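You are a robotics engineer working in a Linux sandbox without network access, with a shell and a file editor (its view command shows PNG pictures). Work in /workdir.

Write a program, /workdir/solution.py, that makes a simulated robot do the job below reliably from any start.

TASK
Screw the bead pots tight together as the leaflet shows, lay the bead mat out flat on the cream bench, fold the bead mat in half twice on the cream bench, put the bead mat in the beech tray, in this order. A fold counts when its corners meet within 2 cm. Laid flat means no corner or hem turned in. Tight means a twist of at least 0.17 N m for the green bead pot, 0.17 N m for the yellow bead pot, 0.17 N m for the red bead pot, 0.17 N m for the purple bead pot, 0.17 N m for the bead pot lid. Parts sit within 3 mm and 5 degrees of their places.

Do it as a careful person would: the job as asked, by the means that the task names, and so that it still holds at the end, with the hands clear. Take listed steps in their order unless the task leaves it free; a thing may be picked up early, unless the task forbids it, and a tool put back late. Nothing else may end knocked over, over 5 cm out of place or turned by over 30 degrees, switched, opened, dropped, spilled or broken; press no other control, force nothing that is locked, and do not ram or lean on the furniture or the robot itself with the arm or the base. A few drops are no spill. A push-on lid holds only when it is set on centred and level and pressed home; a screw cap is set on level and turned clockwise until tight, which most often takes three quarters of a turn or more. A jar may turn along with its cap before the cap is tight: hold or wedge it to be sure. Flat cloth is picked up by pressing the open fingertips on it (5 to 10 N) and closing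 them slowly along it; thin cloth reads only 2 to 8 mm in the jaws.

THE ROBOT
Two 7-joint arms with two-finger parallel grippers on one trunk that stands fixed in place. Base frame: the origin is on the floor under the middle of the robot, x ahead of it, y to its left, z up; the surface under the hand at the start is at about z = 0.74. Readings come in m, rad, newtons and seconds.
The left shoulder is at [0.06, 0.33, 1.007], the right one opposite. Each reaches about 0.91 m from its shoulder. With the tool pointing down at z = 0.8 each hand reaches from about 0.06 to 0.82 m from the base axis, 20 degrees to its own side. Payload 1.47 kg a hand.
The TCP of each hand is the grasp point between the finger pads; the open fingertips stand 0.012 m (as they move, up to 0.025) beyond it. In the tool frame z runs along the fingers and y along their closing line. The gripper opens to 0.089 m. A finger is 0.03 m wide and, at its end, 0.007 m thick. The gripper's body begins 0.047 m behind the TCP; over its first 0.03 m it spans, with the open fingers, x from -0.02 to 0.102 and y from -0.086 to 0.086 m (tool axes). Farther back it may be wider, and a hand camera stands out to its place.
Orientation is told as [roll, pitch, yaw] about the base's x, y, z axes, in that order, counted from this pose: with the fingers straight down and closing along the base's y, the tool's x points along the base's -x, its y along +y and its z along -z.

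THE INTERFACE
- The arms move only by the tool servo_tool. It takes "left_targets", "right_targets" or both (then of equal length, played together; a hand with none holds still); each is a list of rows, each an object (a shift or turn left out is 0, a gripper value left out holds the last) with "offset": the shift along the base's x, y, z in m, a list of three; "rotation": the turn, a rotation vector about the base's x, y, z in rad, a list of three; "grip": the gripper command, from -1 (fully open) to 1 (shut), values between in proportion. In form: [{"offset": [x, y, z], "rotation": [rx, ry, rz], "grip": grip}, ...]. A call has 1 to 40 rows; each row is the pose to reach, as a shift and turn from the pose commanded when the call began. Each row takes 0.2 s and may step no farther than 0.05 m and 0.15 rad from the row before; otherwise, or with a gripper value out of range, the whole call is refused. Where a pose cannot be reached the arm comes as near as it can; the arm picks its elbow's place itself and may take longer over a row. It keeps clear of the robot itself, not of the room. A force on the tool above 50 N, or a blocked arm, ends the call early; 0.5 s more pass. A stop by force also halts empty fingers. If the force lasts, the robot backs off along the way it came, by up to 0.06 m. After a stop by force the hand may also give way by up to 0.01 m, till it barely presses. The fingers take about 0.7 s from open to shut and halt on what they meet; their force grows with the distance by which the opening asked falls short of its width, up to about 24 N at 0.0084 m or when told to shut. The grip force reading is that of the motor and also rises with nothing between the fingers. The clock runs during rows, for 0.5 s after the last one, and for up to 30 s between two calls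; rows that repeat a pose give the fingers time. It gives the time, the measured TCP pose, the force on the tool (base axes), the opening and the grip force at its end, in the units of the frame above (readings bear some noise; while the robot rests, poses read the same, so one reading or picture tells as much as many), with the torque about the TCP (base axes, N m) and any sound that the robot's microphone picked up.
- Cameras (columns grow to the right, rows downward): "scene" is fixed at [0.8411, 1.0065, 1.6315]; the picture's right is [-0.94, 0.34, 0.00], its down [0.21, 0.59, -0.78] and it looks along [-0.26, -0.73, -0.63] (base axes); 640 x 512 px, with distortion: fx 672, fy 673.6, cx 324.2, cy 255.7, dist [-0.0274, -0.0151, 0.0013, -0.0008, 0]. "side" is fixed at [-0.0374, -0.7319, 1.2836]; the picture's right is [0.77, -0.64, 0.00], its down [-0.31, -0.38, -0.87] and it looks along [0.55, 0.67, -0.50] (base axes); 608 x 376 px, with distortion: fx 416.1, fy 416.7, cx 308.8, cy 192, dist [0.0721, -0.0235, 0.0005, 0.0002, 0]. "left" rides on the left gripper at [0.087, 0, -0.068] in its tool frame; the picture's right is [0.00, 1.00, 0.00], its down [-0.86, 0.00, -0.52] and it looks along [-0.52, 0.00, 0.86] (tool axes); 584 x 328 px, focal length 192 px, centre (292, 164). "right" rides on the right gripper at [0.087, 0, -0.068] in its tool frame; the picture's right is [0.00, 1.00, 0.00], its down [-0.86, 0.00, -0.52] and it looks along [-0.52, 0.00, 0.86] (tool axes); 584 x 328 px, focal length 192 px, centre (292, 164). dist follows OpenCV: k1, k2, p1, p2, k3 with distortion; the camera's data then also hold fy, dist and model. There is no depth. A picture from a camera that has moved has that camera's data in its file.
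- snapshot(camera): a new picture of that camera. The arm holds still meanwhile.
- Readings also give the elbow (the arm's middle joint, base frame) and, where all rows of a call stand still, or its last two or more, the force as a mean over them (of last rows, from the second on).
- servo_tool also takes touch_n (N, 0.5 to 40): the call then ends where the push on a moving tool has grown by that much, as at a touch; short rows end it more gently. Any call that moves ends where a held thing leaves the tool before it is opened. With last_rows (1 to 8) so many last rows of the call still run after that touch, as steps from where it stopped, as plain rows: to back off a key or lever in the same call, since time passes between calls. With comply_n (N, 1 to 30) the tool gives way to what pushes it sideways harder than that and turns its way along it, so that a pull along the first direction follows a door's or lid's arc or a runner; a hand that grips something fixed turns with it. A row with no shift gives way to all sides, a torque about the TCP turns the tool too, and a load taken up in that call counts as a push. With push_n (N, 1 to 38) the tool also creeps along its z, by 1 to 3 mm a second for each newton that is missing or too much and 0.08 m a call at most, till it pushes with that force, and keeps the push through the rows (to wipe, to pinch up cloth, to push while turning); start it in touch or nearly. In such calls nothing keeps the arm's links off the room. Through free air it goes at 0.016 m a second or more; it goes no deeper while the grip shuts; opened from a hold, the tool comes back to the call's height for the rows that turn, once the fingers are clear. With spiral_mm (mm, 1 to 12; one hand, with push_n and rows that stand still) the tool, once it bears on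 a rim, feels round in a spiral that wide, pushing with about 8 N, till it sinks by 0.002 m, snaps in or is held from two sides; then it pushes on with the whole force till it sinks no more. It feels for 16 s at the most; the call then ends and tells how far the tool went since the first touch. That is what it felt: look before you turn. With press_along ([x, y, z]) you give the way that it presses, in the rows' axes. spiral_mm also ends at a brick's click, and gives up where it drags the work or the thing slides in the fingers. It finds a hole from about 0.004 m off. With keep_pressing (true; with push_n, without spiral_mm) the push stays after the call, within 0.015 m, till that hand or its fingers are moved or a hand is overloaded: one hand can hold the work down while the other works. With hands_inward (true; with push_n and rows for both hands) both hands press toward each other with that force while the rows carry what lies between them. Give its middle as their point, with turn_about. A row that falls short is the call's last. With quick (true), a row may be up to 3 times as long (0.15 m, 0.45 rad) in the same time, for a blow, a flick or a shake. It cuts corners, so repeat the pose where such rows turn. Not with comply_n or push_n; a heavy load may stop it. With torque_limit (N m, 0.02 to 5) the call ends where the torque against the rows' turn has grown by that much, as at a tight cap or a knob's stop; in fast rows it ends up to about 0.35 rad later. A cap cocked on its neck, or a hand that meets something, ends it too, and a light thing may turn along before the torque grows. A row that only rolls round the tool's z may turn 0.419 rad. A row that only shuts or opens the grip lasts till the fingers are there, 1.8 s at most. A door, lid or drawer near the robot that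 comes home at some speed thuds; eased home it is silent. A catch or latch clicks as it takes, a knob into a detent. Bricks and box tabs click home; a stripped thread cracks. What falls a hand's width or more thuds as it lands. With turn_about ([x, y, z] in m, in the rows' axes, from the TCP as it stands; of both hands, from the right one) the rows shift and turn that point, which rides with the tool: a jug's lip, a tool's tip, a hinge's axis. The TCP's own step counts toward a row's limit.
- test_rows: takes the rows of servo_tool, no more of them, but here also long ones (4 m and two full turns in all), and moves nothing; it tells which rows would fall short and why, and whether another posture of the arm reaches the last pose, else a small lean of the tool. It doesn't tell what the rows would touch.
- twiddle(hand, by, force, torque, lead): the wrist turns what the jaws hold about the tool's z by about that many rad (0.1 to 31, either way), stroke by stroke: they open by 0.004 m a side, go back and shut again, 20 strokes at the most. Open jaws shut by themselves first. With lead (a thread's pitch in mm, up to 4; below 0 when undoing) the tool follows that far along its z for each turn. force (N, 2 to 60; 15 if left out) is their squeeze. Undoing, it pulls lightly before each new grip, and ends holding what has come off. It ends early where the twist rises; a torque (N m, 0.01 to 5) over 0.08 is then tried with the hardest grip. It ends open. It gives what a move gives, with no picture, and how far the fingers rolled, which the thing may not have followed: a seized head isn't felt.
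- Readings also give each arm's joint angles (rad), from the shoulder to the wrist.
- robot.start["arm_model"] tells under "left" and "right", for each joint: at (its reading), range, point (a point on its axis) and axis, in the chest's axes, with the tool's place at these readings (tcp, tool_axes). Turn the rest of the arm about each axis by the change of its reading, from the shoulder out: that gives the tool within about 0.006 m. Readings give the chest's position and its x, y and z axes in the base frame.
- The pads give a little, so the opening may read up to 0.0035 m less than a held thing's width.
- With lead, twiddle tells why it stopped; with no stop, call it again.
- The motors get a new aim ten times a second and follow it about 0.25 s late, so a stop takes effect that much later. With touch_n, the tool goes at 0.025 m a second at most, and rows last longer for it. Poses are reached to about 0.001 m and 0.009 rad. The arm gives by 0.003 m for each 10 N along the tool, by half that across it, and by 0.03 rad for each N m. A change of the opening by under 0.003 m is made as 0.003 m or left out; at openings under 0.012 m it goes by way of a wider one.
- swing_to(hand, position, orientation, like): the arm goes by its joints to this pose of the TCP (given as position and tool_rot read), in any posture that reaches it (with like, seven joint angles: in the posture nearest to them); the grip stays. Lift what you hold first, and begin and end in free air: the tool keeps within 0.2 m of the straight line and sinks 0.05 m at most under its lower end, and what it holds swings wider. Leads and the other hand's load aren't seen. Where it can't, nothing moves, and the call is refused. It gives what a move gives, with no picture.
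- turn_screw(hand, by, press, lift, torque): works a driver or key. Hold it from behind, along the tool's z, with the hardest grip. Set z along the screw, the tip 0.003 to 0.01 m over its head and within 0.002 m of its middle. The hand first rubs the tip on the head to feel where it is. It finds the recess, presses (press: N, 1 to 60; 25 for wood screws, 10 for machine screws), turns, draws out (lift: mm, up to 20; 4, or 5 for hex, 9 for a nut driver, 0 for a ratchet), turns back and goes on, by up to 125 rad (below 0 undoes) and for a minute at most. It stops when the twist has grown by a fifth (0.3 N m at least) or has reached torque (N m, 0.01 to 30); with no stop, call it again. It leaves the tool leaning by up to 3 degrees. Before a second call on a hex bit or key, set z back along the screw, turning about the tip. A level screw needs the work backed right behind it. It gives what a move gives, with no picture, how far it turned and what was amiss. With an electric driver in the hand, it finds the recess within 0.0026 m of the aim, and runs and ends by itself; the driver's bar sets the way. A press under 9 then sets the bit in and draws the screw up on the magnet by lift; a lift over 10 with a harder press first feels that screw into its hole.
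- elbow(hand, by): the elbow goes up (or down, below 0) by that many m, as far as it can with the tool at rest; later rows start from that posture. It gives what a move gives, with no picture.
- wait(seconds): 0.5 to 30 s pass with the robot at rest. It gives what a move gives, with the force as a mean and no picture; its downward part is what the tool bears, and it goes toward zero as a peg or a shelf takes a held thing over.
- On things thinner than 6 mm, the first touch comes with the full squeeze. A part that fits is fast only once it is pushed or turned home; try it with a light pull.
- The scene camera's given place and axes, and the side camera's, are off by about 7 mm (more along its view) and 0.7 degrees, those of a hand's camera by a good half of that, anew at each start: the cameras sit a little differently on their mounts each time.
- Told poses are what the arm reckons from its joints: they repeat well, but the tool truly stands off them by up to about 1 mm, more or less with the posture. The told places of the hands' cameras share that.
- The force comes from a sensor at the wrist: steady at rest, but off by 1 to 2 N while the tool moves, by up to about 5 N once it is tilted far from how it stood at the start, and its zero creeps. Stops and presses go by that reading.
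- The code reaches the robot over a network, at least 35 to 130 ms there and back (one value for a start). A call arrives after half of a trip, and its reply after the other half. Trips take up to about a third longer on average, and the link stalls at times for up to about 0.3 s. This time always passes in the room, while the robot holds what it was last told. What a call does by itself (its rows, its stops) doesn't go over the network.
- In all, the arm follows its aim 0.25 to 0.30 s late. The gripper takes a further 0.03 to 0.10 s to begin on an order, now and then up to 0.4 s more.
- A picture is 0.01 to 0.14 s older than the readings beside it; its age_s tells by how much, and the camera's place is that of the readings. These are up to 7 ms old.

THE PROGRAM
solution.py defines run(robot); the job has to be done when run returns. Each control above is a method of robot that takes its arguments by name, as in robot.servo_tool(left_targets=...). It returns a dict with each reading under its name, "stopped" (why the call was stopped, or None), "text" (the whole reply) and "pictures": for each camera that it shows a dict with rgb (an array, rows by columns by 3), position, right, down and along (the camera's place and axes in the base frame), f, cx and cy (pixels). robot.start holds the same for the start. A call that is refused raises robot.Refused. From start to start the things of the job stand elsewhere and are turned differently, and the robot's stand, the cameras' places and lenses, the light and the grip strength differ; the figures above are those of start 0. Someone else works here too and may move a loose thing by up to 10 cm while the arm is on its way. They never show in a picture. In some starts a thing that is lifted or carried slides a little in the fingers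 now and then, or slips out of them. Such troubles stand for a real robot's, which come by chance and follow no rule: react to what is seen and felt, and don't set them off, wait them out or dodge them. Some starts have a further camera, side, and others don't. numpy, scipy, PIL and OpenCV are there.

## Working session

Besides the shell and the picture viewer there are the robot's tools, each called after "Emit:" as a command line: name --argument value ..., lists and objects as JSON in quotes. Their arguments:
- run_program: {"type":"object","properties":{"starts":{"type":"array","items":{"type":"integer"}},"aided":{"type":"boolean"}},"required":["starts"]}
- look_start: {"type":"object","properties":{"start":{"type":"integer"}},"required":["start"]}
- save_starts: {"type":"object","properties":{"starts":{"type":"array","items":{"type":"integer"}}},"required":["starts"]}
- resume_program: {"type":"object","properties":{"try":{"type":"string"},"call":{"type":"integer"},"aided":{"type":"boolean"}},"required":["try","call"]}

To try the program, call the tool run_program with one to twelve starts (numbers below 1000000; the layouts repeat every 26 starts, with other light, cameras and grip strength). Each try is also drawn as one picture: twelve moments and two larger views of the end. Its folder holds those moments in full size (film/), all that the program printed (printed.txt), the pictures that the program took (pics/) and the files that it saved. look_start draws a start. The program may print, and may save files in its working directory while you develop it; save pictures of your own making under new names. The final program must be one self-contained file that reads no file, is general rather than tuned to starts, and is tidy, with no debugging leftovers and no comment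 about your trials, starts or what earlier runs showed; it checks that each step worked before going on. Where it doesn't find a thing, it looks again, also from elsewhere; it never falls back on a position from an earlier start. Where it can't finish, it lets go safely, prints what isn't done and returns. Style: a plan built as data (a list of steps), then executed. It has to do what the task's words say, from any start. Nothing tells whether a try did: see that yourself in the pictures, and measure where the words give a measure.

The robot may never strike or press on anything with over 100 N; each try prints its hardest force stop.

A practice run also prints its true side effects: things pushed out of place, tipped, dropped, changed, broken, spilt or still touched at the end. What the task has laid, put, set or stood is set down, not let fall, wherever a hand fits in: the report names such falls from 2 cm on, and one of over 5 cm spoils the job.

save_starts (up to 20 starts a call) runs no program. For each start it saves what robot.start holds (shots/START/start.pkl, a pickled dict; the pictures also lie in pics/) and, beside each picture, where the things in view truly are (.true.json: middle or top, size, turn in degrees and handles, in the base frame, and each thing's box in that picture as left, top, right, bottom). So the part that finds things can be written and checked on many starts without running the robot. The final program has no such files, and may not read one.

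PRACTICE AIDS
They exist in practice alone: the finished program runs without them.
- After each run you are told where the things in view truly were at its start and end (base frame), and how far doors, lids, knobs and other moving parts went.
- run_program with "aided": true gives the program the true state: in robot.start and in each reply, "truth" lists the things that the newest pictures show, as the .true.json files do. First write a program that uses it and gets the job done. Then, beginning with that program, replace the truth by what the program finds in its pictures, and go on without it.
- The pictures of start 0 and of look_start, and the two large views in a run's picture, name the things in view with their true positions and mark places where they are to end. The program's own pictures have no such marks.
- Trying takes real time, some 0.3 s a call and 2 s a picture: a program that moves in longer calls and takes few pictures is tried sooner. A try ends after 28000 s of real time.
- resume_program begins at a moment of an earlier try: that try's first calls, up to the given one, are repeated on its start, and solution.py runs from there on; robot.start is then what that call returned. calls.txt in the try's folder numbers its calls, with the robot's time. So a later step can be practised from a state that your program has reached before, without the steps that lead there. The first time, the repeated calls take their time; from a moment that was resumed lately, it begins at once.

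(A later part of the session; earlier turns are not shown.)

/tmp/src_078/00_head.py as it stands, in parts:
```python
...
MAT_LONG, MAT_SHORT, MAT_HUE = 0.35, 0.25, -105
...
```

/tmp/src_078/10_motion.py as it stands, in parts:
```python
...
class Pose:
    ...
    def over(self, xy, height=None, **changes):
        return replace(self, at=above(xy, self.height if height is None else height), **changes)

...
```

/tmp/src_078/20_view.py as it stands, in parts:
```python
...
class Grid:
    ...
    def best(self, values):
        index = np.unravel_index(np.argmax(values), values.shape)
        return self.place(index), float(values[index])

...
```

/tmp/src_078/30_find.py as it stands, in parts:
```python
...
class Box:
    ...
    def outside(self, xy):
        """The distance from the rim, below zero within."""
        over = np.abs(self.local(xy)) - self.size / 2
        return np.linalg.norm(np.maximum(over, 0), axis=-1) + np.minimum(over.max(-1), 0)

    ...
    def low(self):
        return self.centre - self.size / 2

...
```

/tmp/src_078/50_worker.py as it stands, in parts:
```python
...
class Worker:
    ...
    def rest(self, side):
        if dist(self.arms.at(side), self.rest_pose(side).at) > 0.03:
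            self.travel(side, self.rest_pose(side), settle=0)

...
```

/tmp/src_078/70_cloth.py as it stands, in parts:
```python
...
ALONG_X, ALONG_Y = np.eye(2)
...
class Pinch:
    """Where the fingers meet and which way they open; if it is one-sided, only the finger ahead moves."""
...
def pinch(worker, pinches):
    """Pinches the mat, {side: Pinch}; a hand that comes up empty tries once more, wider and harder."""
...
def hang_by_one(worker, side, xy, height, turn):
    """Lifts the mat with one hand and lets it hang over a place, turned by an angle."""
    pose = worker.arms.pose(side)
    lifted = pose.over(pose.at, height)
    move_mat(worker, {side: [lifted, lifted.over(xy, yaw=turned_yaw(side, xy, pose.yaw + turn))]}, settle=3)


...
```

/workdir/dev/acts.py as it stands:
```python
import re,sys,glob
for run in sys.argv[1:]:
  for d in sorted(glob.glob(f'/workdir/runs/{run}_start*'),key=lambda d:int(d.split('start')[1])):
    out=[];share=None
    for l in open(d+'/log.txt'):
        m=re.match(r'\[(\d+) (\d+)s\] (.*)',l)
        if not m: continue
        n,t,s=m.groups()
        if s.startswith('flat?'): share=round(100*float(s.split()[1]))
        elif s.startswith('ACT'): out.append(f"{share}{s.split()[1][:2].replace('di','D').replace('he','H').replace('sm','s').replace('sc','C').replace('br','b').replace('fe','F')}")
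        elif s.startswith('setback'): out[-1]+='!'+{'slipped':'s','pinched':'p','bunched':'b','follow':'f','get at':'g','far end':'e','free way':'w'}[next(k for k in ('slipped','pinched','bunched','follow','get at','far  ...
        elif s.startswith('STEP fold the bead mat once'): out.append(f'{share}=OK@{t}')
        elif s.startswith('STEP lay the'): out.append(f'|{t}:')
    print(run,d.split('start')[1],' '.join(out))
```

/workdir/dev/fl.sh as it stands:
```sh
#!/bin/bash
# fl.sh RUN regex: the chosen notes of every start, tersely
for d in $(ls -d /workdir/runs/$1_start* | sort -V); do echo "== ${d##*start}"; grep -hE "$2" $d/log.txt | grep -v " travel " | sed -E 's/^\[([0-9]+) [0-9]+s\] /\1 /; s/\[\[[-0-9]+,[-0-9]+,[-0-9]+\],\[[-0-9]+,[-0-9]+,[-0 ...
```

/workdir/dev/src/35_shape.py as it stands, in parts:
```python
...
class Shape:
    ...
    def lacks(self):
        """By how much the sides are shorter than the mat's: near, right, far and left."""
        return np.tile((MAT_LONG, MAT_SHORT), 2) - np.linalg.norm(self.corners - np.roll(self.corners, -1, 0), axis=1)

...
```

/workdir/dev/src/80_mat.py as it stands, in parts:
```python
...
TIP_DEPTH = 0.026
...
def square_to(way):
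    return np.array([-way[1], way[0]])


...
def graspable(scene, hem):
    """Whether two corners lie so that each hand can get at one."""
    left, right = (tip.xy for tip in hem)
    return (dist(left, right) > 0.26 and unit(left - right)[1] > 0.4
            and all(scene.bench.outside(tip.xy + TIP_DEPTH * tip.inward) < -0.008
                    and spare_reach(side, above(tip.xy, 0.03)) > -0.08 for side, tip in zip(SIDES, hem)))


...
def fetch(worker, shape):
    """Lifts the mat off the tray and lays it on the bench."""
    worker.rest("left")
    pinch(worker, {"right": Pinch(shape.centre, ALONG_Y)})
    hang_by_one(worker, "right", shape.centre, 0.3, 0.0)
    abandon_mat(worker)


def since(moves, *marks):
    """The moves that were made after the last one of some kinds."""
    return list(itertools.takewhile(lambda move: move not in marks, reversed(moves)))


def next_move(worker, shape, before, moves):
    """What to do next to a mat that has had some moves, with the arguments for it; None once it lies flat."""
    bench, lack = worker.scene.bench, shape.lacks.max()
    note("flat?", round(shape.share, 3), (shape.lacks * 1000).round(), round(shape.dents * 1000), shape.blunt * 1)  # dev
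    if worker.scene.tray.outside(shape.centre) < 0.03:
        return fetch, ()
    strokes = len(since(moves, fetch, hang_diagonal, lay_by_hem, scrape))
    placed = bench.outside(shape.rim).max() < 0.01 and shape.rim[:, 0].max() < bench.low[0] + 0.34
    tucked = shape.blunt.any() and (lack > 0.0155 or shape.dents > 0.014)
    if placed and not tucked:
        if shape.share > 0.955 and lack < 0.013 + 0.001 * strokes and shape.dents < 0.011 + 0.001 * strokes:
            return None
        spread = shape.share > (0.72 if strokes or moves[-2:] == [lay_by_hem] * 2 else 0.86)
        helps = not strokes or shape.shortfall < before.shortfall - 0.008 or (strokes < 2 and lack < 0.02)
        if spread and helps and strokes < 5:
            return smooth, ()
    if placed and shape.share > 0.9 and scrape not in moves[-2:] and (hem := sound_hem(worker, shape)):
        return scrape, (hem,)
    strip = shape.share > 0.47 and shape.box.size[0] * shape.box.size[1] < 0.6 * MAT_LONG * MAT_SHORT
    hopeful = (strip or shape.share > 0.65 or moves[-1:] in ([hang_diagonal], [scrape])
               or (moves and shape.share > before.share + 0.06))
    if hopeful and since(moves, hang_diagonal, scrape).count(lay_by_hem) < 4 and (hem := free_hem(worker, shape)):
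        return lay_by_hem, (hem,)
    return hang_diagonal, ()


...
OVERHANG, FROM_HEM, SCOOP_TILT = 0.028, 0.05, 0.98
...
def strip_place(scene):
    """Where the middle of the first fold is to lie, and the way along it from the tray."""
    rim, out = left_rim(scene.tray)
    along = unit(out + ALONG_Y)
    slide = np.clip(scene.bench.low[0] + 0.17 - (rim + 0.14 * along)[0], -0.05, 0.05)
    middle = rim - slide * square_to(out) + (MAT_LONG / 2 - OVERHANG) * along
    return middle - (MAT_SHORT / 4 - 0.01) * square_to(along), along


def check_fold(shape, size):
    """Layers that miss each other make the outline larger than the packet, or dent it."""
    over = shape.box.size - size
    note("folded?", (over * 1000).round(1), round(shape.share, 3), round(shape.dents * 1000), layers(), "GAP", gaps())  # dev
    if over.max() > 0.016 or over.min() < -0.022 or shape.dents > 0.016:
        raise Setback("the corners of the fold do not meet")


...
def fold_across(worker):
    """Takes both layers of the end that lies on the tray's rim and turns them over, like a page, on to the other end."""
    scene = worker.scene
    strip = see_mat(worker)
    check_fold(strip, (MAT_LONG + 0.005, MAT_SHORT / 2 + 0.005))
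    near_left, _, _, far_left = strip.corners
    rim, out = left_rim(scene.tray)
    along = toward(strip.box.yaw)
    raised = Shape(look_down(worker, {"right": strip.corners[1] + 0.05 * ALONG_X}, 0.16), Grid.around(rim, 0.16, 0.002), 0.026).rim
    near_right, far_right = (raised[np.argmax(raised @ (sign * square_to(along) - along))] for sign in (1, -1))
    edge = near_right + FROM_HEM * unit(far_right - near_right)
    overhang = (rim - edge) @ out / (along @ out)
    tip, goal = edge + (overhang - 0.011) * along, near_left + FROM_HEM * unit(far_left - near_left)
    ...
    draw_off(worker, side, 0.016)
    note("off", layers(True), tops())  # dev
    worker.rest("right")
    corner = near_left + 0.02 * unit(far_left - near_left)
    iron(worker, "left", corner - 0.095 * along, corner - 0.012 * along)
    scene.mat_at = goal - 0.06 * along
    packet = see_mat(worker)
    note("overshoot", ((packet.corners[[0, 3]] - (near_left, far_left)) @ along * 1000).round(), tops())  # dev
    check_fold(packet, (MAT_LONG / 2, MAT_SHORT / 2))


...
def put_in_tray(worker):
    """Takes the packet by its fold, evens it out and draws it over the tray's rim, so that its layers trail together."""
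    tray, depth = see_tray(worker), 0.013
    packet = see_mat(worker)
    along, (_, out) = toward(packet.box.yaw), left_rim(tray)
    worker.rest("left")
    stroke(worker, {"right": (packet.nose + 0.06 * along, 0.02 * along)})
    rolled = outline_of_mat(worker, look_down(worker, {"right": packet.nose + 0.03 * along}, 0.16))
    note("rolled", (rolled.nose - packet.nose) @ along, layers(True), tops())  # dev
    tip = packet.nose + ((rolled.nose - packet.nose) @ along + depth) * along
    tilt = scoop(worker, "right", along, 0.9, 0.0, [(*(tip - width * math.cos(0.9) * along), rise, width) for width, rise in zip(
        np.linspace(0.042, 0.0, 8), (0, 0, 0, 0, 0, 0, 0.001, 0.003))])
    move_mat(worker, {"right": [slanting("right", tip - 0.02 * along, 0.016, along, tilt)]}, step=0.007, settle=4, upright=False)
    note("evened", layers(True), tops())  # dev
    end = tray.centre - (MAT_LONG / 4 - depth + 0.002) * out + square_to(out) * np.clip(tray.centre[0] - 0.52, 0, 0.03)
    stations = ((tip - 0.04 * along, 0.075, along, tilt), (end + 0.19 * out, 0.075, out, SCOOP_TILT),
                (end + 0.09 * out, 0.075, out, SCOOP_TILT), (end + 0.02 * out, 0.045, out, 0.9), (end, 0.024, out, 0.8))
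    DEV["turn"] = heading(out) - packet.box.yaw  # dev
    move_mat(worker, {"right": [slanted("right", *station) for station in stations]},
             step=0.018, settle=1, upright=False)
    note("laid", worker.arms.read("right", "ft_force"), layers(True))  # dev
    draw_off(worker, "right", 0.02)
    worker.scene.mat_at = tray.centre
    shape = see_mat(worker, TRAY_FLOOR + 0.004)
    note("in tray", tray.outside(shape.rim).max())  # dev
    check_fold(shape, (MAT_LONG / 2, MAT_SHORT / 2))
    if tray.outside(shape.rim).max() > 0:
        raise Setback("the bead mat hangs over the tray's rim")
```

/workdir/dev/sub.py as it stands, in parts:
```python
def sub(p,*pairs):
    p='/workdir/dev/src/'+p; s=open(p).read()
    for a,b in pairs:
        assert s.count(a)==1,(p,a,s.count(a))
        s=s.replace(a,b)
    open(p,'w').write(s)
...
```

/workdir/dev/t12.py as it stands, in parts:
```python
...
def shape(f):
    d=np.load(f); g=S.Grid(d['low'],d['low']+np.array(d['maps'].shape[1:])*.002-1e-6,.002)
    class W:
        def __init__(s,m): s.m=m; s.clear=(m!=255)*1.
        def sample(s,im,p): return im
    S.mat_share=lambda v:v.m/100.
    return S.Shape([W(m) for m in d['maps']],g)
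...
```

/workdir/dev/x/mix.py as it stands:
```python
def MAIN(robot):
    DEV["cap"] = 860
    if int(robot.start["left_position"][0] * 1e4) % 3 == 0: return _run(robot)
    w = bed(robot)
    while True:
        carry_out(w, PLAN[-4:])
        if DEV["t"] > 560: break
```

View /workdir/view/s.png

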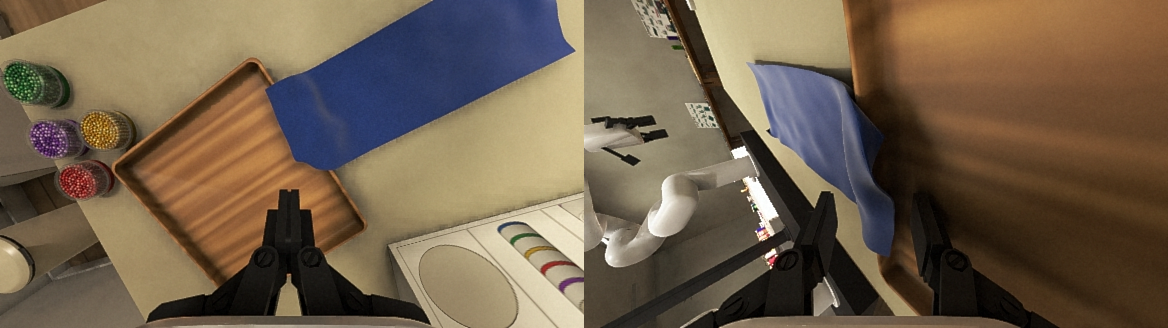

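```bash
cd /workdir/dev; cat > /tmp/e.py <<'EOF'
from sub import *
sub('80_mat.py',
('''            and all(scene.bench.outside(tip.xy + TIP_DEPTH * tip.inward) < -0.008
                    and spare_reach''', '''            and all(scene.bench.outside(tip.xy + TIP_DEPTH * tip.inward) < -0.008 and scene.tray.outside(tip.xy) > 0.015
                    and spare_reach'''),
('''    """Lifts the mat off the tray and lays it on the bench."""
    worker.rest("left")
    pinch(worker, {"right": Pinch(shape.centre, ALONG_Y)})
    hang_by_one(worker, "right", shape.centre, 0.3, 0.0)
''', '''    """Lifts the mat off the tray, pinched well away from the rim, and lays it on the bench."""
    grid = shape.grid
    xy, _ = grid.best(np.minimum(ndimage.distance_transform_edt(shape.mask) * grid.cell, 0.025) - ~shape.mask
                      + np.minimum(np.abs(worker.scene.tray.outside(grid.points)), 0.06)
                      - 0.01 * np.linalg.norm(grid.points - shape.centre, axis=-1))
    worker.rest("left")
    pinch(worker, {"right": Pinch(xy, ALONG_Y)})
    hang_by_one(worker, "right", xy, 0.3, 0.0)
'''),
('''    bench, lack = worker.scene.bench, shape.lacks.max()
''', '''    bench, tray, lack = worker.scene.bench, worker.scene.tray, shape.lacks.max()
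'''),
("    if worker.scene.tray.outside(shape.centre) < 0.03:", "    if tray.outside(shape.centre) < 0.03:"),
("    placed = bench.outside(shape.rim).max() < 0.01 and shape.rim[:, 0].max() < bench.low[0] + 0.34\n",
 "    placed = (bench.outside(shape.rim).max() < 0.01 and tray.outside(shape.rim).min() > 0\n              and shape.rim[:, 0].max() < bench.low[0] + 0.34)\n    hems = since(moves, hang_diagonal, scrape).count(lay_by_hem)\n"),
("    if placed and shape.share > 0.9 and scrape not in", "    if placed and shape.share > (0.78 if hems > 1 else 0.86) and scrape not in"),
("    if hopeful and since(moves, hang_diagonal, scrape).count(lay_by_hem) < 4 and", "    if hopeful and hems < 4 and"),
("    middle = rim - slide * square_to(out) + (MAT_LONG / 2 - OVERHANG) * along\n",
 "    overhang = OVERHANG + 0.055 * max(out @ square_to(along), 0)\n    middle = rim - slide * square_to(out) + (MAT_LONG / 2 - overhang) * along\n"),
('''def check_fold(shape, size):''', '''def check_fold(shape, size, slack):'''),
("    if over.max() > 0.016 or over.min() < -0.022 or shape.dents > 0.016:", "    if (over > slack).any() or over.min() < -0.022 or shape.dents > max(slack) + 0.002:"),
("check_fold(strip, (MAT_LONG + 0.005, MAT_SHORT / 2 + 0.005))", "check_fold(strip, (MAT_LONG, MAT_SHORT / 2), (0.028, 0.02))"),
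("check_fold(packet, (MAT_LONG / 2, MAT_SHORT / 2))", "check_fold(packet, (MAT_LONG / 2, MAT_SHORT / 2), (0.015, 0.015))"),
("check_fold(shape, (MAT_LONG / 2, MAT_SHORT / 2))", "check_fold(shape, (MAT_LONG / 2, MAT_SHORT / 2), (0.015, 0.015))"),
("shape.dents > max(slack) + 0.002", "shape.dents > slack[1] - 0.002"),
)
EOF
PYTHONPATH=. python3 /tmp/e.py; grep -n "def best" -A6 src/*.py; sed -i 's/860/800/' x/mix.py; cat x/bed.py | head -60; python3 build.py x/bed.py x/mix.py; python3 ck.py
```

```text
src/20_view.py:18:    def best(self, values):
src/20_view.py-19-        index = np.unravel_index(np.argmax(values), values.shape)
src/20_view.py-20-        return self.place(index), float(values[index])
src/20_view.py-21-
src/20_view.py-22-    def value(self, values, xy):
src/20_view.py-23-        index = np.moveaxis((np.asarray(xy) - self.low) / self.cell, -1, 0)
src/20_view.py-24-        return ndimage.map_coordinates(values.astype(np.float32), index, order=1)
def clear_pots(w):
    """test bed only: sets the pots along the bench's ends, by the truth"""
    a, s = w.arms, w.scene
    w.landmarks.clear(); w.sightings.clear()
    for part in TOWER: s.places[part] = np.array(DEV["truth"][part.name]["centre"][:2])
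    for part in sorted(TOWER, key=lambda p: s.places[p][0]) + [None] + list(TOWER):
        if part is None: w.rest("left"); w.rest("right"); DEV["robot"].snapshot(camera="scene"); continue
        if abs(DEV["truth"][part.name]["centre"][1] - s.bench.centre[1]) > .49: continue
        for attempt in range(2):
            DEV["robot"].snapshot(camera="scene") if attempt else None
            xy = s.places[part] = np.array(DEV["truth"][part.name]["centre"][:2])
            found = grasps(w, part, SIDES, (0.0, 0.35, 0.6, -0.35, 0.8, 1.0))
            if not found: break
            _, side, pose = found[0]
            if dist(xy, a.at(other_side(side))[:2]) < .35: w.rest(other_side(side))
            w.travel(side, pose.raised(.05), settle=0); a.go(side, pose, step=.02)
            if abs(a.grip(side, 0.0) - .05) > .005:
                a.grip(side, .075); a.go(side, pose.raised(.06)); continue
            w.moved(part)
            pts = s.grid.points
            score = OUTWARD[side] * pts[..., 1] + .35 * pts[..., 0] - 5 * (s.room(pts) < .033) - 5 * ~upright_reach(side, pts)
            to = s.grid.best(score)[0]
            pose = replace(pose, width=None)
            goal = Pose(above(to, hang_of(s, part)), min(yaws_like(side, to, math.pi / 2, math.pi), key=lambda y: abs(y - pose.yaw)))
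            a.go(side, pose.raised(.09), goal.raised(.09), goal.raised(.003), step=.045); a.grip(side, .056); a.go(side, goal.raised(.08))
            w.moved(part, to); break
def bed(robot):
    w = Worker(robot); survey(w); clear_pots(w); note("STEP lay"); return w
def resumed(robot):
    w = bare_worker(robot)
    for part in TOWER:
        if part.name in DEV["truth"] and len(w.scene.stack) == 1: w.scene.places[part] = np.array(DEV["truth"][part.name]["centre"][:2])
    return w
undefined set()
```

Emit:
run_program --starts '[1,2,3,4,11,14,16,17,18,7,9,10]' --aided true

```text
start 1: the program ran to its end; ended at 807 s after 394 calls; force stops 2, the hardest at 50 N; side effects: bm mat is still touched; picture: runs/080_start1/film.png
truly, at the start (base frame, m): blue bead pot middle [0.68, 0.045, 0.756], turned 33.0 degrees; green bead pot middle [0.55, -0.114, 0.756], turned 75.0 degrees; yellow bead pot middle [0.698, -0.042, 0.756], turned 26.0 degrees; red bead pot middle [0.708, -0.189, 0.756], turned -26.0 degrees; purple bead pot middle [0.742, -0.351, 0.756], turned -1.0 degrees; bead pot lid middle [0.685, 0.227, 0.747], turned 114.0 degrees; bead mat middle [0.5, 0.12, 0.758], its own corners [[0.559, 0.247, 0.741], [0.541, 0.131, 0.741], [0.497, 0.084, 0.777], [0.529, 0.149, 0.784]], 28% lying open; cream bench top [0.687, -0.14, 0.74], turned -90.0 degrees; beech tray top [0.556, -0.384, 0.745], turned -85.0 degrees; beech tray middle [0.556, -0.384, 0.752], turned -85.0 degrees
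truly, at the end (base frame, m): blue bead pot middle [0.719, 0.437, 0.756], turned 63.0 degrees; green bead pot middle [0.6, -0.715, 0.756], turned 91.0 degrees; yellow bead pot middle [0.54, -0.714, 0.756], turned 27.0 degrees; red bead pot middle [0.632, -0.664, 0.756], turned -27.0 degrees; purple bead pot middle [0.476, -0.717, 0.756], turned 47.0 degrees; bead pot lid middle [0.653, 0.437, 0.747], turned 116.0 degrees; bead mat middle [0.57, -0.006, 0.743], its own corners [[0.64, 0.161, 0.741], [0.677, -0.17, 0.741], [0.453, -0.189, 0.741], [0.447, 0.166, 0.741]], 87% lying open; cream bench top [0.687, -0.14, 0.74], turned -90.0 degrees; beech tray top [0.556, -0.384, 0.745], turned -85.0 degrees; bead pot leaflet middle [0.881, -0.14, 0.873], turned -90.0 degrees; beech tray middle [0.556, -0.384, 0.752], turned -85.0 degrees
RuntimeError: dev time cap

start 2: the program ran to its end; ended at 801 s after 416 calls; force stops 2, the hardest at 50 N; side effects: none; picture: runs/080_start2/film.png
truly, at the start (base frame, m): blue bead pot middle [0.668, 0.109, 0.756], turned 114.0 degrees; green bead pot middle [0.621, -0.128, 0.756], turned 78.0 degrees; yellow bead pot middle [0.643, 0.021, 0.756], turned -63.0 degrees; red bead pot middle [0.664, 0.211, 0.756], turned -163.0 degrees; purple bead pot middle [0.708, -0.067, 0.756], turned -142.0 degrees; bead pot lid middle [0.889, 0.181, 0.747], turned 157.0 degrees; bead mat middle [0.476, 0.213, 0.756], its own corners [[0.436, 0.335, 0.76], [0.511, 0.237, 0.75], [0.395, 0.079, 0.746], [0.574, 0.27, 0.741]], 35% lying open; cream bench top [0.687, -0.09, 0.74], turned -90.0 degrees; beech tray top [0.605, -0.342, 0.745], turned -82.0 degrees
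truly, at the end (base frame, m): 
Laying the bead mat out again: the bead mat was not taken by its middle.
Laying the bead mat out again: the bead mat was not taken by its middle.
Trying again: the edge of the bead mat could not be taken.
Laying the bead mat out again: the edge of the bead mat could not be taken.
RuntimeError: dev time cap

start 3: the program ran to its end; ended at 801 s after 419 calls; force stops 0; side effects: bm mat is still touched; picture: runs/080_start3/film.png
truly, at the start (base frame, m): blue bead pot middle [0.586, -0.075, 0.756], turned -98.0 degrees; green bead pot middle [0.694, -0.182, 0.756], turned -168.0 degrees; yellow bead pot middle [0.716, -0.08, 0.756], turned 20.0 degrees; red bead pot middle [0.596, -0.255, 0.756], turned -42.0 degrees; purple bead pot middle [0.69, -0.378, 0.756], turned -164.0 degrees; bead pot lid middle [0.71, 0.155, 0.747], turned -143.0 degrees; bead mat middle [0.479, 0.052, 0.755], its own corners [[0.543, 0.172, 0.741], [0.522, 0.071, 0.741], [0.475, 0.009, 0.767], [0.555, 0.026, 0.741]], 28% lying open; cream bench top [0.687, -0.19, 0.74], turned -90.0 degrees; beech tray top [0.642, -0.579, 0.745], turned -73.0 degrees
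truly, at the end (base frame, m): blue bead pot middle [0.728, 0.386, 0.756], turned -115.0 degrees; green bead pot middle [0.44, -0.766, 0.756], turned -171.0 degrees; yellow bead pot middle [0.517, -0.709, 0.756], turned -32.0 degrees; red bead pot middle [0.568, -0.765, 0.756], turned -81.0 degrees; purple bead pot middle [0.507, -0.767, 0.756], turned -162.0 degrees; bead pot lid middle [0.668, 0.388, 0.747], turned -139.0 degrees; bead mat middle [0.733, -0.014, 0.903], its own corners [[0.694, 0.116, 0.986], [0.69, -0.108, 0.975], [0.673, -0.158, 0.822], [0.689, 0.113, 0.756]], 21% lying open; cream bench top [0.687, -0.19, 0.74], turned -90.0 degrees; beech tray top [0.647, -0.586, 0.745], turned -72.0 degrees; bead pot leaflet middle [0.881, -0.19, 0.873], turned -90.0 degrees
Laying the bead mat out again: the bead mat was not taken by its middle.
RuntimeError: dev time cap

start 4: the program ran to its end; ended at 802 s after 416 calls; force stops 4, the hardest at 50 N; side effects: bm mat is still touched; picture: runs/080_start4/film.png
truly, at the start (base frame, m): blue bead pot middle [0.572, 0.007, 0.756], turned 175.0 degrees; green bead pot middle [0.719, -0.16, 0.756], turned -52.0 degrees; yellow bead pot middle [0.727, -0.063, 0.756], turned -70.0 degrees; red bead pot middle [0.604, 0.11, 0.756], turned 15.0 degrees; purple bead pot middle [0.552, -0.066, 0.756], turned 10.0 degrees; bead pot lid middle [0.767, 0.317, 0.747], turned 141.0 degrees; bead mat middle [0.5, 0.252, 0.756], its own corners [[0.497, 0.38, 0.765], [0.536, 0.26, 0.755], [0.409, 0.133, 0.781], [0.587, 0.322, 0.741]], 34% lying open; cream bench top [0.687, -0.04, 0.74], turned -90.0 degrees; beech tray top [0.586, -0.394, 0.745], turned -72.0 degrees; beech tray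 middle [0.586, -0.394, 0.752], turned -72.0 degrees
truly, at the end (base frame, m): blue bead pot middle [0.658, -0.623, 0.756], turned 137.0 degrees; green bead pot middle [0.598, -0.623, 0.756], turned -57.0 degrees; yellow bead pot middle [0.536, -0.625, 0.756], turned -111.0 degrees; red bead pot middle [0.63, 0.533, 0.756], turned -3.0 degrees; purple bead pot middle [0.693, 0.529, 0.756], turned -6.0 degrees; bead pot lid middle [0.569, 0.519, 0.747], turned 147.0 degrees; bead mat middle [0.714, -0.008, 0.924], its own corners [[0.726, -0.121, 0.845], [0.679, 0.157, 1.002], [0.756, 0.111, 0.793], [0.747, -0.181, 0.976]], 29% lying open; cream bench top [0.687, -0.04, 0.74], turned -90.0 degrees; beech tray top [0.586, -0.393, 0.745], turned -72.0 degrees; bead pot leaflet middle [0.881, -0.04, 0.873], turned -90.0 degrees; beech tray middle [0.586, -0.393, 0.752], turned -72.0 degrees
Trying again: the edge of the bead mat could not be taken.
Laying the bead mat out again: the edge of the bead mat could not be taken.
RuntimeError: dev time cap

start 11: the program ran to its end; ended at 800 s after 443 calls; force stops 2, the hardest at 50 N; side effects: none; picture: runs/080_start11/film.png
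truly, at the start (base frame, m): blue bead pot middle [0.634, -0.041, 0.756], turned 82.0 degrees; green bead pot middle [0.413, -0.046, 0.756], turned -60.0 degrees; yellow bead pot middle [0.555, 0.132, 0.756], turned -67.0 degrees; red bead pot middle [0.584, 0.042, 0.756], turned 88.0 degrees; purple bead pot middle [0.526, -0.113, 0.756], turned 71.0 degrees; bead pot lid middle [0.619, 0.237, 0.747], turned -8.0 degrees; bead mat middle [0.47, 0.307, 0.758], its own corners [[0.419, 0.42, 0.754], [0.502, 0.33, 0.75], [0.48, 0.265, 0.771], [0.494, 0.382, 0.741]], 26% lying open; cream bench top [0.587, -0.04, 0.74], turned -90.0 degrees; beech tray top [0.48, -0.381, 0.745], turned -86.0 degrees; beech tray middle [0.48, -0.381, 0.752], turned -86.0 degrees; bead pot leaflet middle [0.781, -0.04, 0.873], turned -90.0 degrees
truly, at the end (base frame, m): blue bead pot middle [0.533, -0.63, 0.756], turned 10.0 degrees; green bead pot middle [0.658, -0.626, 0.756], turned -45.0 degrees; yellow bead pot middle [0.694, 0.525, 0.756], turned -43.0 degrees; red bead pot middle [0.633, 0.526, 0.756], turned 93.0 degrees; purple bead pot middle [0.597, -0.626, 0.756], turned 70.0 degrees; bead pot lid middle [0.571, 0.527, 0.747], turned -51.0 degrees; bead mat middle [0.45, -0.041, 0.744], its own corners [[0.392, 0.043, 0.748], [0.385, 0.041, 0.749], [0.389, 0.042, 0.741], [0.394, 0.037, 0.755]], 27% lying open; cream bench top [0.587, -0.04, 0.74], turned -90.0 degrees; beech tray top [0.48, -0.386, 0.745], turned -86.0 degrees; beech tray middle [0.48, -0.386, 0.752], turned -86.0 degrees; bead pot leaflet middle [0.781, -0.04, 0.873], turned -90.0 degrees
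Trying again: the edge of the bead mat could not be taken.
Laying the bead mat out again: the edge of the bead mat could not be taken.
RuntimeError: dev time cap

start 14: the program ran to its end; ended at 801 s after 457 calls; force stops 0; side effects: none; picture: runs/080_start14/film.png
truly, at the start (base frame, m): blue bead pot middle [0.624, 0.187, 0.756], turned -100.0 degrees; green bead pot middle [0.59, -0.027, 0.756], turned -172.0 degrees; yellow bead pot middle [0.623, 0.06, 0.756], turned 118.0 degrees; red bead pot middle [0.506, -0.078, 0.756], turned 139.0 degrees; purple bead pot middle [0.627, -0.233, 0.756], turned 87.0 degrees; bead pot lid middle [0.549, 0.292, 0.747], turned 14.0 degrees; bead mat middle [0.428, 0.278, 0.759], its own corners [[0.416, 0.414, 0.748], [0.462, 0.292, 0.753], [0.428, 0.237, 0.785], [0.477, 0.349, 0.741]], 25% lying open; cream bench top [0.587, -0.04, 0.74], turned -90.0 degrees; beech tray top [0.436, -0.366, 0.745], turned -85.0 degrees; beech tray middle [0.436, -0.366, 0.752], turned -85.0 degrees
truly, at the end (base frame, m): 
Laying the bead mat out again: the bead mat was not taken by its middle.
RuntimeError: dev time cap

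start 16: the program ran to its end; ended at 801 s after 402 calls; force stops 3, the hardest at 50 N; side effects: none; picture: runs/080_start16/film.png
truly, at the start (base frame, m): blue bead pot middle [0.664, -0.137, 0.756], turned 163.0 degrees; green bead pot middle [0.52, -0.099, 0.756], turned -95.0 degrees; yellow bead pot middle [0.66, 0.162, 0.756], turned -26.0 degrees; red bead pot middle [0.63, -0.049, 0.756], turned 18.0 degrees; purple bead pot middle [0.538, -0.189, 0.756], turned 140.0 degrees; bead pot lid middle [0.559, 0.27, 0.747], turned -177.0 degrees; bead mat middle [0.424, 0.183, 0.758], its own corners [[0.401, 0.303, 0.748], [0.463, 0.201, 0.751], [0.431, 0.128, 0.774], [0.511, 0.208, 0.741]], 25% lying open; cream bench top [0.637, -0.09, 0.74], turned -90.0 degrees; beech tray top [0.613, -0.479, 0.745], turned -93.0 degrees
truly, at the end (base frame, m): blue bead pot middle [0.454, -0.655, 0.756], turned 115.0 degrees; green bead pot middle [0.64, -0.662, 0.756], turned -80.0 degrees; yellow bead pot middle [0.642, 0.495, 0.756], turned -20.0 degrees; red bead pot middle [0.518, -0.656, 0.756], turned 16.0 degrees; purple bead pot middle [0.58, -0.658, 0.756], turned 135.0 degrees; bead pot lid middle [0.7, 0.496, 0.747], turned -166.0 degrees; bead mat middle [0.486, 0.014, 0.743], its own corners [[0.364, -0.159, 0.745], [0.36, 0.176, 0.741], [0.61, 0.195, 0.741], [0.571, -0.141, 0.741]], 88% lying open; cream bench top [0.637, -0.09, 0.74], turned -90.0 degrees; beech tray top [0.613, -0.479, 0.745], turned -93.0 degrees; beech tray middle [0.613, -0.479, 0.752], turned -93.0 degrees; bead pot leaflet middle [0.817, -0.09, 0.873], turned -89.0 degrees
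Trying again: the edge of the bead mat could not be taken.
Laying the bead mat out again: the edge of the bead mat could not be taken.
RuntimeError: dev time cap

start 17: the program ran to its end; ended at 801 s after 402 calls; force stops 0; side effects: none; picture: runs/080_start17/film.png
truly, at the start (base frame, m): blue bead pot middle [0.623, 0.126, 0.756], turned 9.0 degrees; green bead pot middle [0.586, -0.302, 0.756], turned 84.0 degrees; yellow bead pot middle [0.566, -0.129, 0.756], turned 167.0 degrees; red bead pot middle [0.578, -0.002, 0.756], turned -123.0 degrees; purple bead pot middle [0.546, -0.222, 0.756], turned -15.0 degrees; bead pot lid middle [0.605, 0.204, 0.747], turned -147.0 degrees; bead mat middle [0.41, 0.077, 0.756], its own corners [[0.451, 0.189, 0.747], [0.455, 0.076, 0.752], [0.368, 0.045, 0.775], [0.509, 0.097, 0.741]], 29% lying open; cream bench top [0.587, -0.14, 0.74], turned -90.0 degrees; beech tray top [0.554, -0.531, 0.745], turned -96.0 degrees; bead pot leaflet middle [0.781, -0.14, 0.873], turned -90.0 degrees
truly, at the end (base frame, m): blue bead pot middle [0.582, 0.44, 0.756], turned 6.0 degrees; green bead pot middle [0.54, -0.71, 0.756], turned 78.0 degrees; yellow bead pot middle [0.606, -0.71, 0.756], turned -174.0 degrees; red bead pot middle [0.72, 0.443, 0.756], turned -83.0 degrees; purple bead pot middle [0.575, -0.384, 0.765], turned 101.0 degrees; bead pot lid middle [0.651, 0.44, 0.747], turned -117.0 degrees; bead mat middle [0.423, -0.016, 0.743], its own corners [[0.297, -0.192, 0.746], [0.315, 0.141, 0.742], [0.538, 0.16, 0.758], [0.543, -0.184, 0.741]], 92% lying open; cream bench top [0.587, -0.14, 0.74], turned -90.0 degrees; beech tray top [0.555, -0.533, 0.745], turned -95.0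 degrees; bead pot leaflet middle [0.781, -0.14, 0.873], turned -90.0 degrees
Laying the bead mat out again: the corners of the fold do not meet.
RuntimeError: dev time cap

start 18: the program ran to its end; ended at 801 s after 386 calls; force stops 0; side effects: bm mat is still touched; picture: runs/080_start18/film.png
truly, at the start (base frame, m): blue bead pot middle [0.523, 0.714, 0.756], turned -55.0 degrees; green bead pot middle [0.495, 0.56, 0.756], turned -172.0 degrees; yellow bead pot middle [0.574, 0.608, 0.756], turned 93.0 degrees; red bead pot middle [0.413, 0.455, 0.756], turned 64.0 degrees; purple bead pot middle [0.568, 0.361, 0.756], turned 25.0 degrees; bead pot lid middle [0.609, 0.702, 0.747], turned 17.0 degrees; bead mat middle [0.363, 0.722, 0.757], its own corners [[0.408, 0.85, 0.773], [0.404, 0.735, 0.741], [0.35, 0.687, 0.772], [0.43, 0.74, 0.741]], 28% lying open; cream bench top [0.537, 0.41, 0.74], turned -90.0 degrees; beech tray top [0.479, 0.02, 0.745], turned -109.0 degrees; beech tray middle [0.479, 0.02, 0.752], turned -109.0 degrees; bead pot leaflet middle [0.731, 0.41, 0.873], turned -90.0 degrees
truly, at the end (base frame, m): blue bead pot middle [0.396, 0.902, 0.756], turned -89.0 degrees; green bead pot middle [0.34, 0.929, 0.756], turned -169.0 degrees; yellow bead pot middle [0.499, 0.828, 0.756], turned 110.0 degrees; red bead pot middle [0.28, 0.956, 0.756], turned 47.0 degrees; purple bead pot middle [0.45, 0.864, 0.756], turned 70.0 degrees; bead pot lid middle [0.291, 0.895, 0.747], turned 15.0 degrees; bead mat middle [0.337, 0.389, 0.948], its own corners [[0.398, 0.441, 0.926], [0.337, 0.3, 0.973], [0.356, 0.238, 0.991], [0.366, 0.535, 0.975]], 23% lying open; cream bench top [0.537, 0.41, 0.74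], turned -90.0 degrees; beech tray top [0.479, 0.02, 0.745], turned -109.0 degrees; beech tray middle [0.479, 0.02, 0.752], turned -109.0 degrees; bead pot leaflet middle [0.731, 0.41, 0.873], turned -90.0 degrees
RuntimeError: dev time cap

start 7: the program ran to its end; ended at 801 s after 518 calls; force stops 0; side effects: none; picture: runs/080_start7/film.png
truly, at the start (base frame, m): blue bead pot middle [0.53, -0.156, 0.756], turned -96.0 degrees; green bead pot middle [0.562, -0.325, 0.756], turned -161.0 degrees; yellow bead pot middle [0.413, -0.141, 0.756], turned -90.0 degrees; red bead pot middle [0.503, 0.036, 0.756], turned 82.0 degrees; purple bead pot middle [0.409, -0.246, 0.756], turned -166.0 degrees; bead pot lid middle [0.516, 0.122, 0.747], turned 47.0 degrees; bead mat middle [0.337, 0.106, 0.757], its own corners [[0.37, 0.243, 0.743], [0.377, 0.114, 0.741], [0.332, 0.056, 0.763], [0.417, 0.148, 0.741]], 30% lying open; cream bench top [0.537, -0.19, 0.74], turned -90.0 degrees; beech tray top [0.437, -0.53, 0.745], turned -95.0 degrees; bead pot leaflet middle [0.728, -0.174, 0.873], turned -89.0 degrees
truly, at the end (base frame, m): blue bead pot middle [0.721, 0.365, 0.756], turned -172.0 degrees; green bead pot middle [0.721, 0.365, 0.782], turned 138.0 degrees; yellow bead pot middle [0.721, 0.365, 0.808], turned -147.0 degrees; red bead pot middle [0.721, 0.365, 0.834], turned 44.0 degrees; purple bead pot middle [0.721, 0.365, 0.86], turned 128.0 degrees; bead pot lid middle [0.721, 0.365, 0.877], turned -6.0 degrees; bead mat middle [0.374, 0.279, 0.751], its own corners [[0.375, 0.385, 0.751], [0.382, 0.383, 0.752], [0.383, 0.383, 0.754], [0.362, 0.311, 0.741]], 24% lying open; cream bench top [0.537, -0.19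, 0.74], turned -90.0 degrees; beech tray top [0.437, -0.532, 0.745], turned -95.0 degrees; bead pot leaflet middle [0.728, -0.174, 0.873], turned -89.0 degrees
Trying again: the edge of the bead mat could not be taken.
Laying the bead mat out again: the edge of the bead mat could not be taken.
RuntimeError: dev time cap

start 9: the program ran to its end; ended at 802 s after 497 calls; force stops 0; side effects: none; picture: runs/080_start9/film.png
truly, at the start (base frame, m): blue bead pot middle [0.425, -0.175, 0.756], turned 50.0 degrees; green bead pot middle [0.513, -0.192, 0.756], turned 8.0 degrees; yellow bead pot middle [0.471, -0.054, 0.756], turned -159.0 degrees; red bead pot middle [0.667, 0.096, 0.756], turned 70.0 degrees; purple bead pot middle [0.432, -0.358, 0.756], turned -14.0 degrees; bead pot lid middle [0.515, 0.062, 0.747], turned -54.0 degrees; bead mat middle [0.379, 0.092, 0.76], its own corners [[0.369, 0.213, 0.755], [0.418, 0.101, 0.753], [0.361, 0.038, 0.789], [0.462, 0.129, 0.741]], 25% lying open; cream bench top [0.537, -0.19, 0.74], turned -90.0 degrees; beech tray top [0.432, -0.57, 0.745], turned -99.0 degrees; beech tray middle [0.432, -0.57, 0.752], turned -99.0 degrees; bead pot leaflet middle [0.721, -0.222, 0.873], turned -92.0 degrees
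truly, at the end (base frame, m): blue bead pot middle [0.72, 0.355, 0.756], turned -62.0 degrees; green bead pot middle [0.72, 0.355, 0.782], turned -93.0 degrees; yellow bead pot middle [0.72, 0.355, 0.808], turned 134.0 degrees; red bead pot middle [0.72, 0.355, 0.834], turned 29.0 degrees; purple bead pot middle [0.72, 0.355, 0.86], turned -38.0 degrees; bead pot lid middle [0.72, 0.355, 0.877], turned -43.0 degrees; bead mat middle [0.372, -0.001, 0.742], its own corners [[0.499, 0.173, 0.744], [0.495, -0.175, 0.742], [0.243, -0.177, 0.741], [0.251, 0.178, 0.741]], 100% lying open; cream bench top [0.537, -0.19, 0.74], turned -90.0 degrees; beech tray top [0.432, -0.57, 0.745], turned -99.0 degrees; bead pot leaflet middle [0.721, -0.222, 0.873], turned -92.0 degrees
RuntimeError: dev time cap

start 10: the program ran to its end; ended at 395 s after 253 calls; force stops 0; side effects: none; picture: runs/080_start10/film.png
truly, at the start (base frame, m): blue bead pot middle [0.644, -0.106, 0.756], turned -37.0 degrees; green bead pot middle [0.678, -0.223, 0.756], turned 81.0 degrees; yellow bead pot middle [0.686, 0.257, 0.756], turned 150.0 degrees; red bead pot middle [0.647, 0.007, 0.756], turned 18.0 degrees; purple bead pot middle [0.516, -0.186, 0.756], turned 60.0 degrees; bead pot lid middle [0.564, 0.093, 0.747], turned -89.0 degrees; bead mat middle [0.418, 0.153, 0.76], its own corners [[0.392, 0.271, 0.764], [0.462, 0.17, 0.745], [0.427, 0.089, 0.791], [0.422, 0.212, 0.769]], 23% lying open; cream bench top [0.637, -0.09, 0.74], turned -90.0 degrees; beech tray top [0.614, -0.438, 0.745], turned -84.0 degrees
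truly, at the end (base frame, m): blue bead pot middle [0.526, -0.053, 0.756], turned -79.0 degrees; green bead pot middle [0.526, -0.053, 0.782], turned 102.0 degrees; yellow bead pot middle [0.526, -0.053, 0.808], turned 142.0 degrees; red bead pot middle [0.526, -0.053, 0.834], turned 22.0 degrees; purple bead pot middle [0.555, -0.236, 0.755], turned 45.0 degrees; bead pot lid middle [0.564, 0.093, 0.747], turned -89.0 degrees; bead mat middle [0.418, 0.153, 0.76], its own corners [[0.392, 0.271, 0.764], [0.462, 0.17, 0.745], [0.427, 0.089, 0.791], [0.422, 0.212, 0.769]], 23% lying open; cream bench top [0.637, -0.09, 0.74], turned -90.0 degrees; beech tray top [0.614, -0.438, 0.745], turned -84.0 degrees; beech tray middle [0.614, -0.438, 0.752], turned -84.0 degrees; bead pot leaflet middle [0.828, -0.077, 0.873], turned -92.0 degrees
Stopped: the purple bead pot could not be taken. Not done: screw on the purple bead pot; screw on the bead pot lid; tighten the tower and stand it aside; lay the bead mat out flat; fold the bead mat once; fold the bead mat again; put the bead mat in the tray.
```

```bash
cd /workdir/dev; python3 acts.py 080 | cut -c1-250; ./fl.sh 080 'lopsided|folded\?|scooped right|evened|rolled|SETBACK' 130
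```

```text
080 1 |116: 27D 30D 30H 29D 53H 76D 57H 96C 70H 95H 93C
080 2 |132: 34D 32D 66H 98=OK@353 |387: 86s 98s 100=OK@439 |472: 87s 99=OK@502 |700: 25D 24H
080 3 |103: 28D 47H 92s 100=OK@274 |310: 88s 98s 98=OK@361 |523: 27F 34D 57H 62D 62H
080 4 |108: 37D 46H 95s 99s 99H 98s 98C 81H 99s 100=OK@470 |676: 26D 27H
080 7 |356: 29D 51H 90s 98s 101=OK@546 |745: 26D!b
080 9 |392: 24D 61H 81H 73s 75s 75H 90s 92C 66H 100s 101=OK@792
080 10 
080 11 |106: 27D 32H 98s 101=OK@266 |466: 27D 55H 89C 81H 95s 102=OK@700
080 14 |132: 27D 58H 86H 88s 92H 87s 96s 97C 75H 93H 94C 79H 96s 99s 101=OK@653 |687: 94s 99s 100=OK@740
080 16 |109: 23D 41H 83H!s 83s 100=OK@308 |514: 26D 38H 39D 57H 89C
080 17 |128: 28D 21D!b 26D 43H 87s 98s 98C 100=OK@495 |602: 22D!b 28D 59H 95s
080 18 |134: 28D 42D 41H 83H 59D 58H 90C!f 38H!f 35D!p 43D
== 1
== 2
191 lopsided [21. 1.] [10,-2]
191 SETBACK the bead mat was not taken by its middle
239 lopsided [23. 4.] [5,-12]
239 SETBACK the bead mat was not taken by its middle
276 lopsided [7. 3.] [-3,-22]
285 folded? [ 1.1 12.6] 0.512 5 L[-250,-4,-11]R[-260,0,0] GAP 260
297 scooped right 0.0014 0.0027 [ 0.5 -0.6 0.8] L[-250,-4,-11]R[-260,0,0] rim b-58/1 t-98/1
315 folded? [3.5 4.4] 0.257 3 L[-250,-4,-11]R[-260,0,0] GAP 260
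333 rolled 0.0191 L[-250,-4,-11]R[-260,0,0] top 12
341 scooped right 0.0009 0 [ 0.2 -0.1 0.6] L[-250,-4,-11]R[-260,0,0] rim b-57/1 t-93/1
343 SETBACK the edge of the bead mat could not be taken
362 rolled 0.0181 L[-250,-4,-11]R[-260,0,0] top 12
370 scooped right 0.0008 0 [0. 0.3 0.4] L[-250,-4,-11]R[-260,0,0] rim b-57/1 t-93/1
372 SETBACK the edge of the bead mat could not be taken
== 3
163 lopsided [25. 4.] [29,-2]
163 SETBACK the bead mat was not taken by its middle
211 lopsided [19. 12.] [20,14]
219 folded? [17.6 8.5] 0.514 13 L[8,13,2]R[1,10,12] GAP 16
231 scooped right -0.0001 0.0141 [-0.7 0. 0.7] L[8,13,2]R[-5,30,16] rim b23/29 t-7/45
248 folded? [9. 9.4] 0.27 4 Q[[8,13,1],[7,7,3],[5,26,3]] GAP 27
266 rolled 0.0176 Q[[8,14,1],[6,7,3],[5,27,3]] top 27
274 scooped right 0.0017 0.0019 [-0.5 -1. 0.5] Q[[8,14,1],[7,8,3],[4,24,3]] 
276 evened Q[[8,13,1],[5,5,3],[3,15,12]] top 22
283 folded? [8.8 4.2] 0.263 4 Q[[7,12,2],[4,0,6],[4,8,6]] GAP 13
== 4
264 lopsided [-1. 2.] [3,0]
273 folded? [-3.6 11.4] 0.5 9 L[0,-4,16]R[-4,1,5] GAP 16
285 scooped right 0.0018 0.0028 [-0.6 1. 5.1] L[0,-4,16]R[-5,2,2] rim b17/31 t14/33
303 folded? [2.4 9.4] 0.262 10 Q[[-6,-4,9],[5,0,7],[6,-1,12]] GAP 13
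321 rolled 0.0177 Q[[-5,-4,8],[6,-1,7],[6,-2,12]] top 17
329 scooped right 0.0012 0 [-0.4 -0.1 0.4] Q[[-6,-3,8],[5,0,6],[5,-1,12]] 
331 SETBACK the edge of the bead mat could not be taken
349 rolled 0.0173 Q[[-6,-3,8],[5,0,6],[6,-1,12]] top 17
357 scooped right 0.0013 0 [-0.3 -0.3 0.4] Q[[-6,-4,8],[5,0,6],[6,-1,12]] 
359 SETBACK the edge of the bead mat could not be taken
== 7
394 lopsided [7. 2.] [0,5]
403 folded? [14.2 13.5] 0.533 11 L[6,6,0]R[-8,6,9] GAP 13
414 scooped right 0.0025 0.0028 [0.4 1.4 2.1] L[6,6,0]R[-8,5,-1] rim b26/36 t21/35
435 folded? [2.5 8.7] 0.262 7 Q[[5,6,1],[8,3,2],[13,4,6]] GAP 15
453 rolled 0.019 Q[[5,6,1],[9,3,2],[13,4,6]] top 28
462 scooped right 0.0018 0 [ 0.4 -0.1 -0.2] Q[[5,5,1],[9,3,2],[13,4,6]] 
464 SETBACK the edge of the bead mat could not be taken
482 rolled 0.0186 Q[[5,6,1],[8,3,2],[12,4,6]] top 28
491 scooped right 0.0028 0 [ 0.4 -0.3 -0.2] Q[[5,5,1],[8,3,2],[12,3,6]] 
493 SETBACK the edge of the bead mat could not be taken
== 9
== 10
== 11
153 lopsided [1. 2.] [0,-2]
162 folded? [ 2. 11.] 0.506 9 L[2,6,-1]R[-6,9,12] GAP 16
174 scooped right 0.0024 0.0028 [-0.8 0.6 2.3] L[2,6,-1]R[-7,10,0] rim b22/33 t11/33
192 folded? [ 3. 13.] 0.274 5 Q[[2,6,0],[11,8,0],[18,7,17]] GAP 26
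210 rolled 0.0178 Q[[2,6,0],[11,8,0],[17,7,17]] top 21
219 scooped right 0.0023 0 [-0.4 -1. -0.2] Q[[2,6,0],[10,9,0],[17,8,17]] 
221 SETBACK the edge of the bead mat could not be taken
240 rolled 0.0178 Q[[2,5,0],[10,8,0],[17,7,17]] top 21
249 scooped right 0.0019 0 [-0.7 -0.7 -0.3] Q[[2,6,0],[10,8,0],[17,7,17]] 
251 SETBACK the edge of the bead mat could not be taken
399 lopsided [-1. 6.] [2,1]
408 folded? [ 7.6 12.9] 0.522 6 L[-1,-3,10]R[-4,1,7] GAP 10
421 scooped right 0.0031 0.0028 [-0.2 0.2 2.3] L[-1,-3,11]R[-4,-1,6] rim b23/32 t24/38
439 folded? [4.8 7. ] 0.267 6 Q[[-4,-1,8],[3,1,7],[5,-5,14]] GAP 16
== 14
393 lopsided [26. 6.] [0,0]
393 SETBACK the bead mat was not taken by its middle
441 lopsided [1. 6.] [0,0]
450 folded? [ 2.2 13. ] 0.513 14 Q[[0,0,0],[0,0,0],[0,0,0]] GAP 181
== 16
170 lopsided [4. 4.] [5,4]
179 folded? [2. 7.] 0.511 7 L[-3,-3,13]R[-9,3,1] GAP 14
191 scooped right 0.0024 0.0027 [-0.1 0.1 0.5] L[-3,-3,13]R[-12,2,1] rim b23/40 t21/41
209 folded? [1. 7.] 0.26 6 Q[[-3,1,5],[4,-2,5],[9,-5,7]] GAP 14
227 rolled 0.02 Q[[-4,0,5],[3,-3,5],[8,-5,7]] top 29
236 scooped right 0.002 0 [0.3 0.1 0.4] Q[[-4,1,5],[3,-2,5],[8,-5,7]] 
238 SETBACK the edge of the bead mat could not be taken
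256 rolled 0.02 Q[[-4,0,5],[3,-3,5],[9,-6,7]] top 29
265 scooped right 0.002 0 [0.2 0.1 0.5] Q[[-4,0,5],[3,-3,5],[9,-6,7]] 
267 SETBACK the edge of the bead mat could not be taken
== 17
268 lopsided [11. 2.] [12,5]
276 folded? [15.6 10. ] 0.525 14 L[21,11,-1]R[2,16,17] GAP 24
287 scooped right 0.0026 0.0027 [-0.4 0.8 2.7] L[21,11,-1]R[9,20,7] rim b21/40 t0/47
305 folded? [10. 6.4] 0.221 38 Q[[19,11,-2],[-6,-23,-2],[-5,-12,11]] GAP 42
305 SETBACK the corners of the fold do not meet
== 18
```

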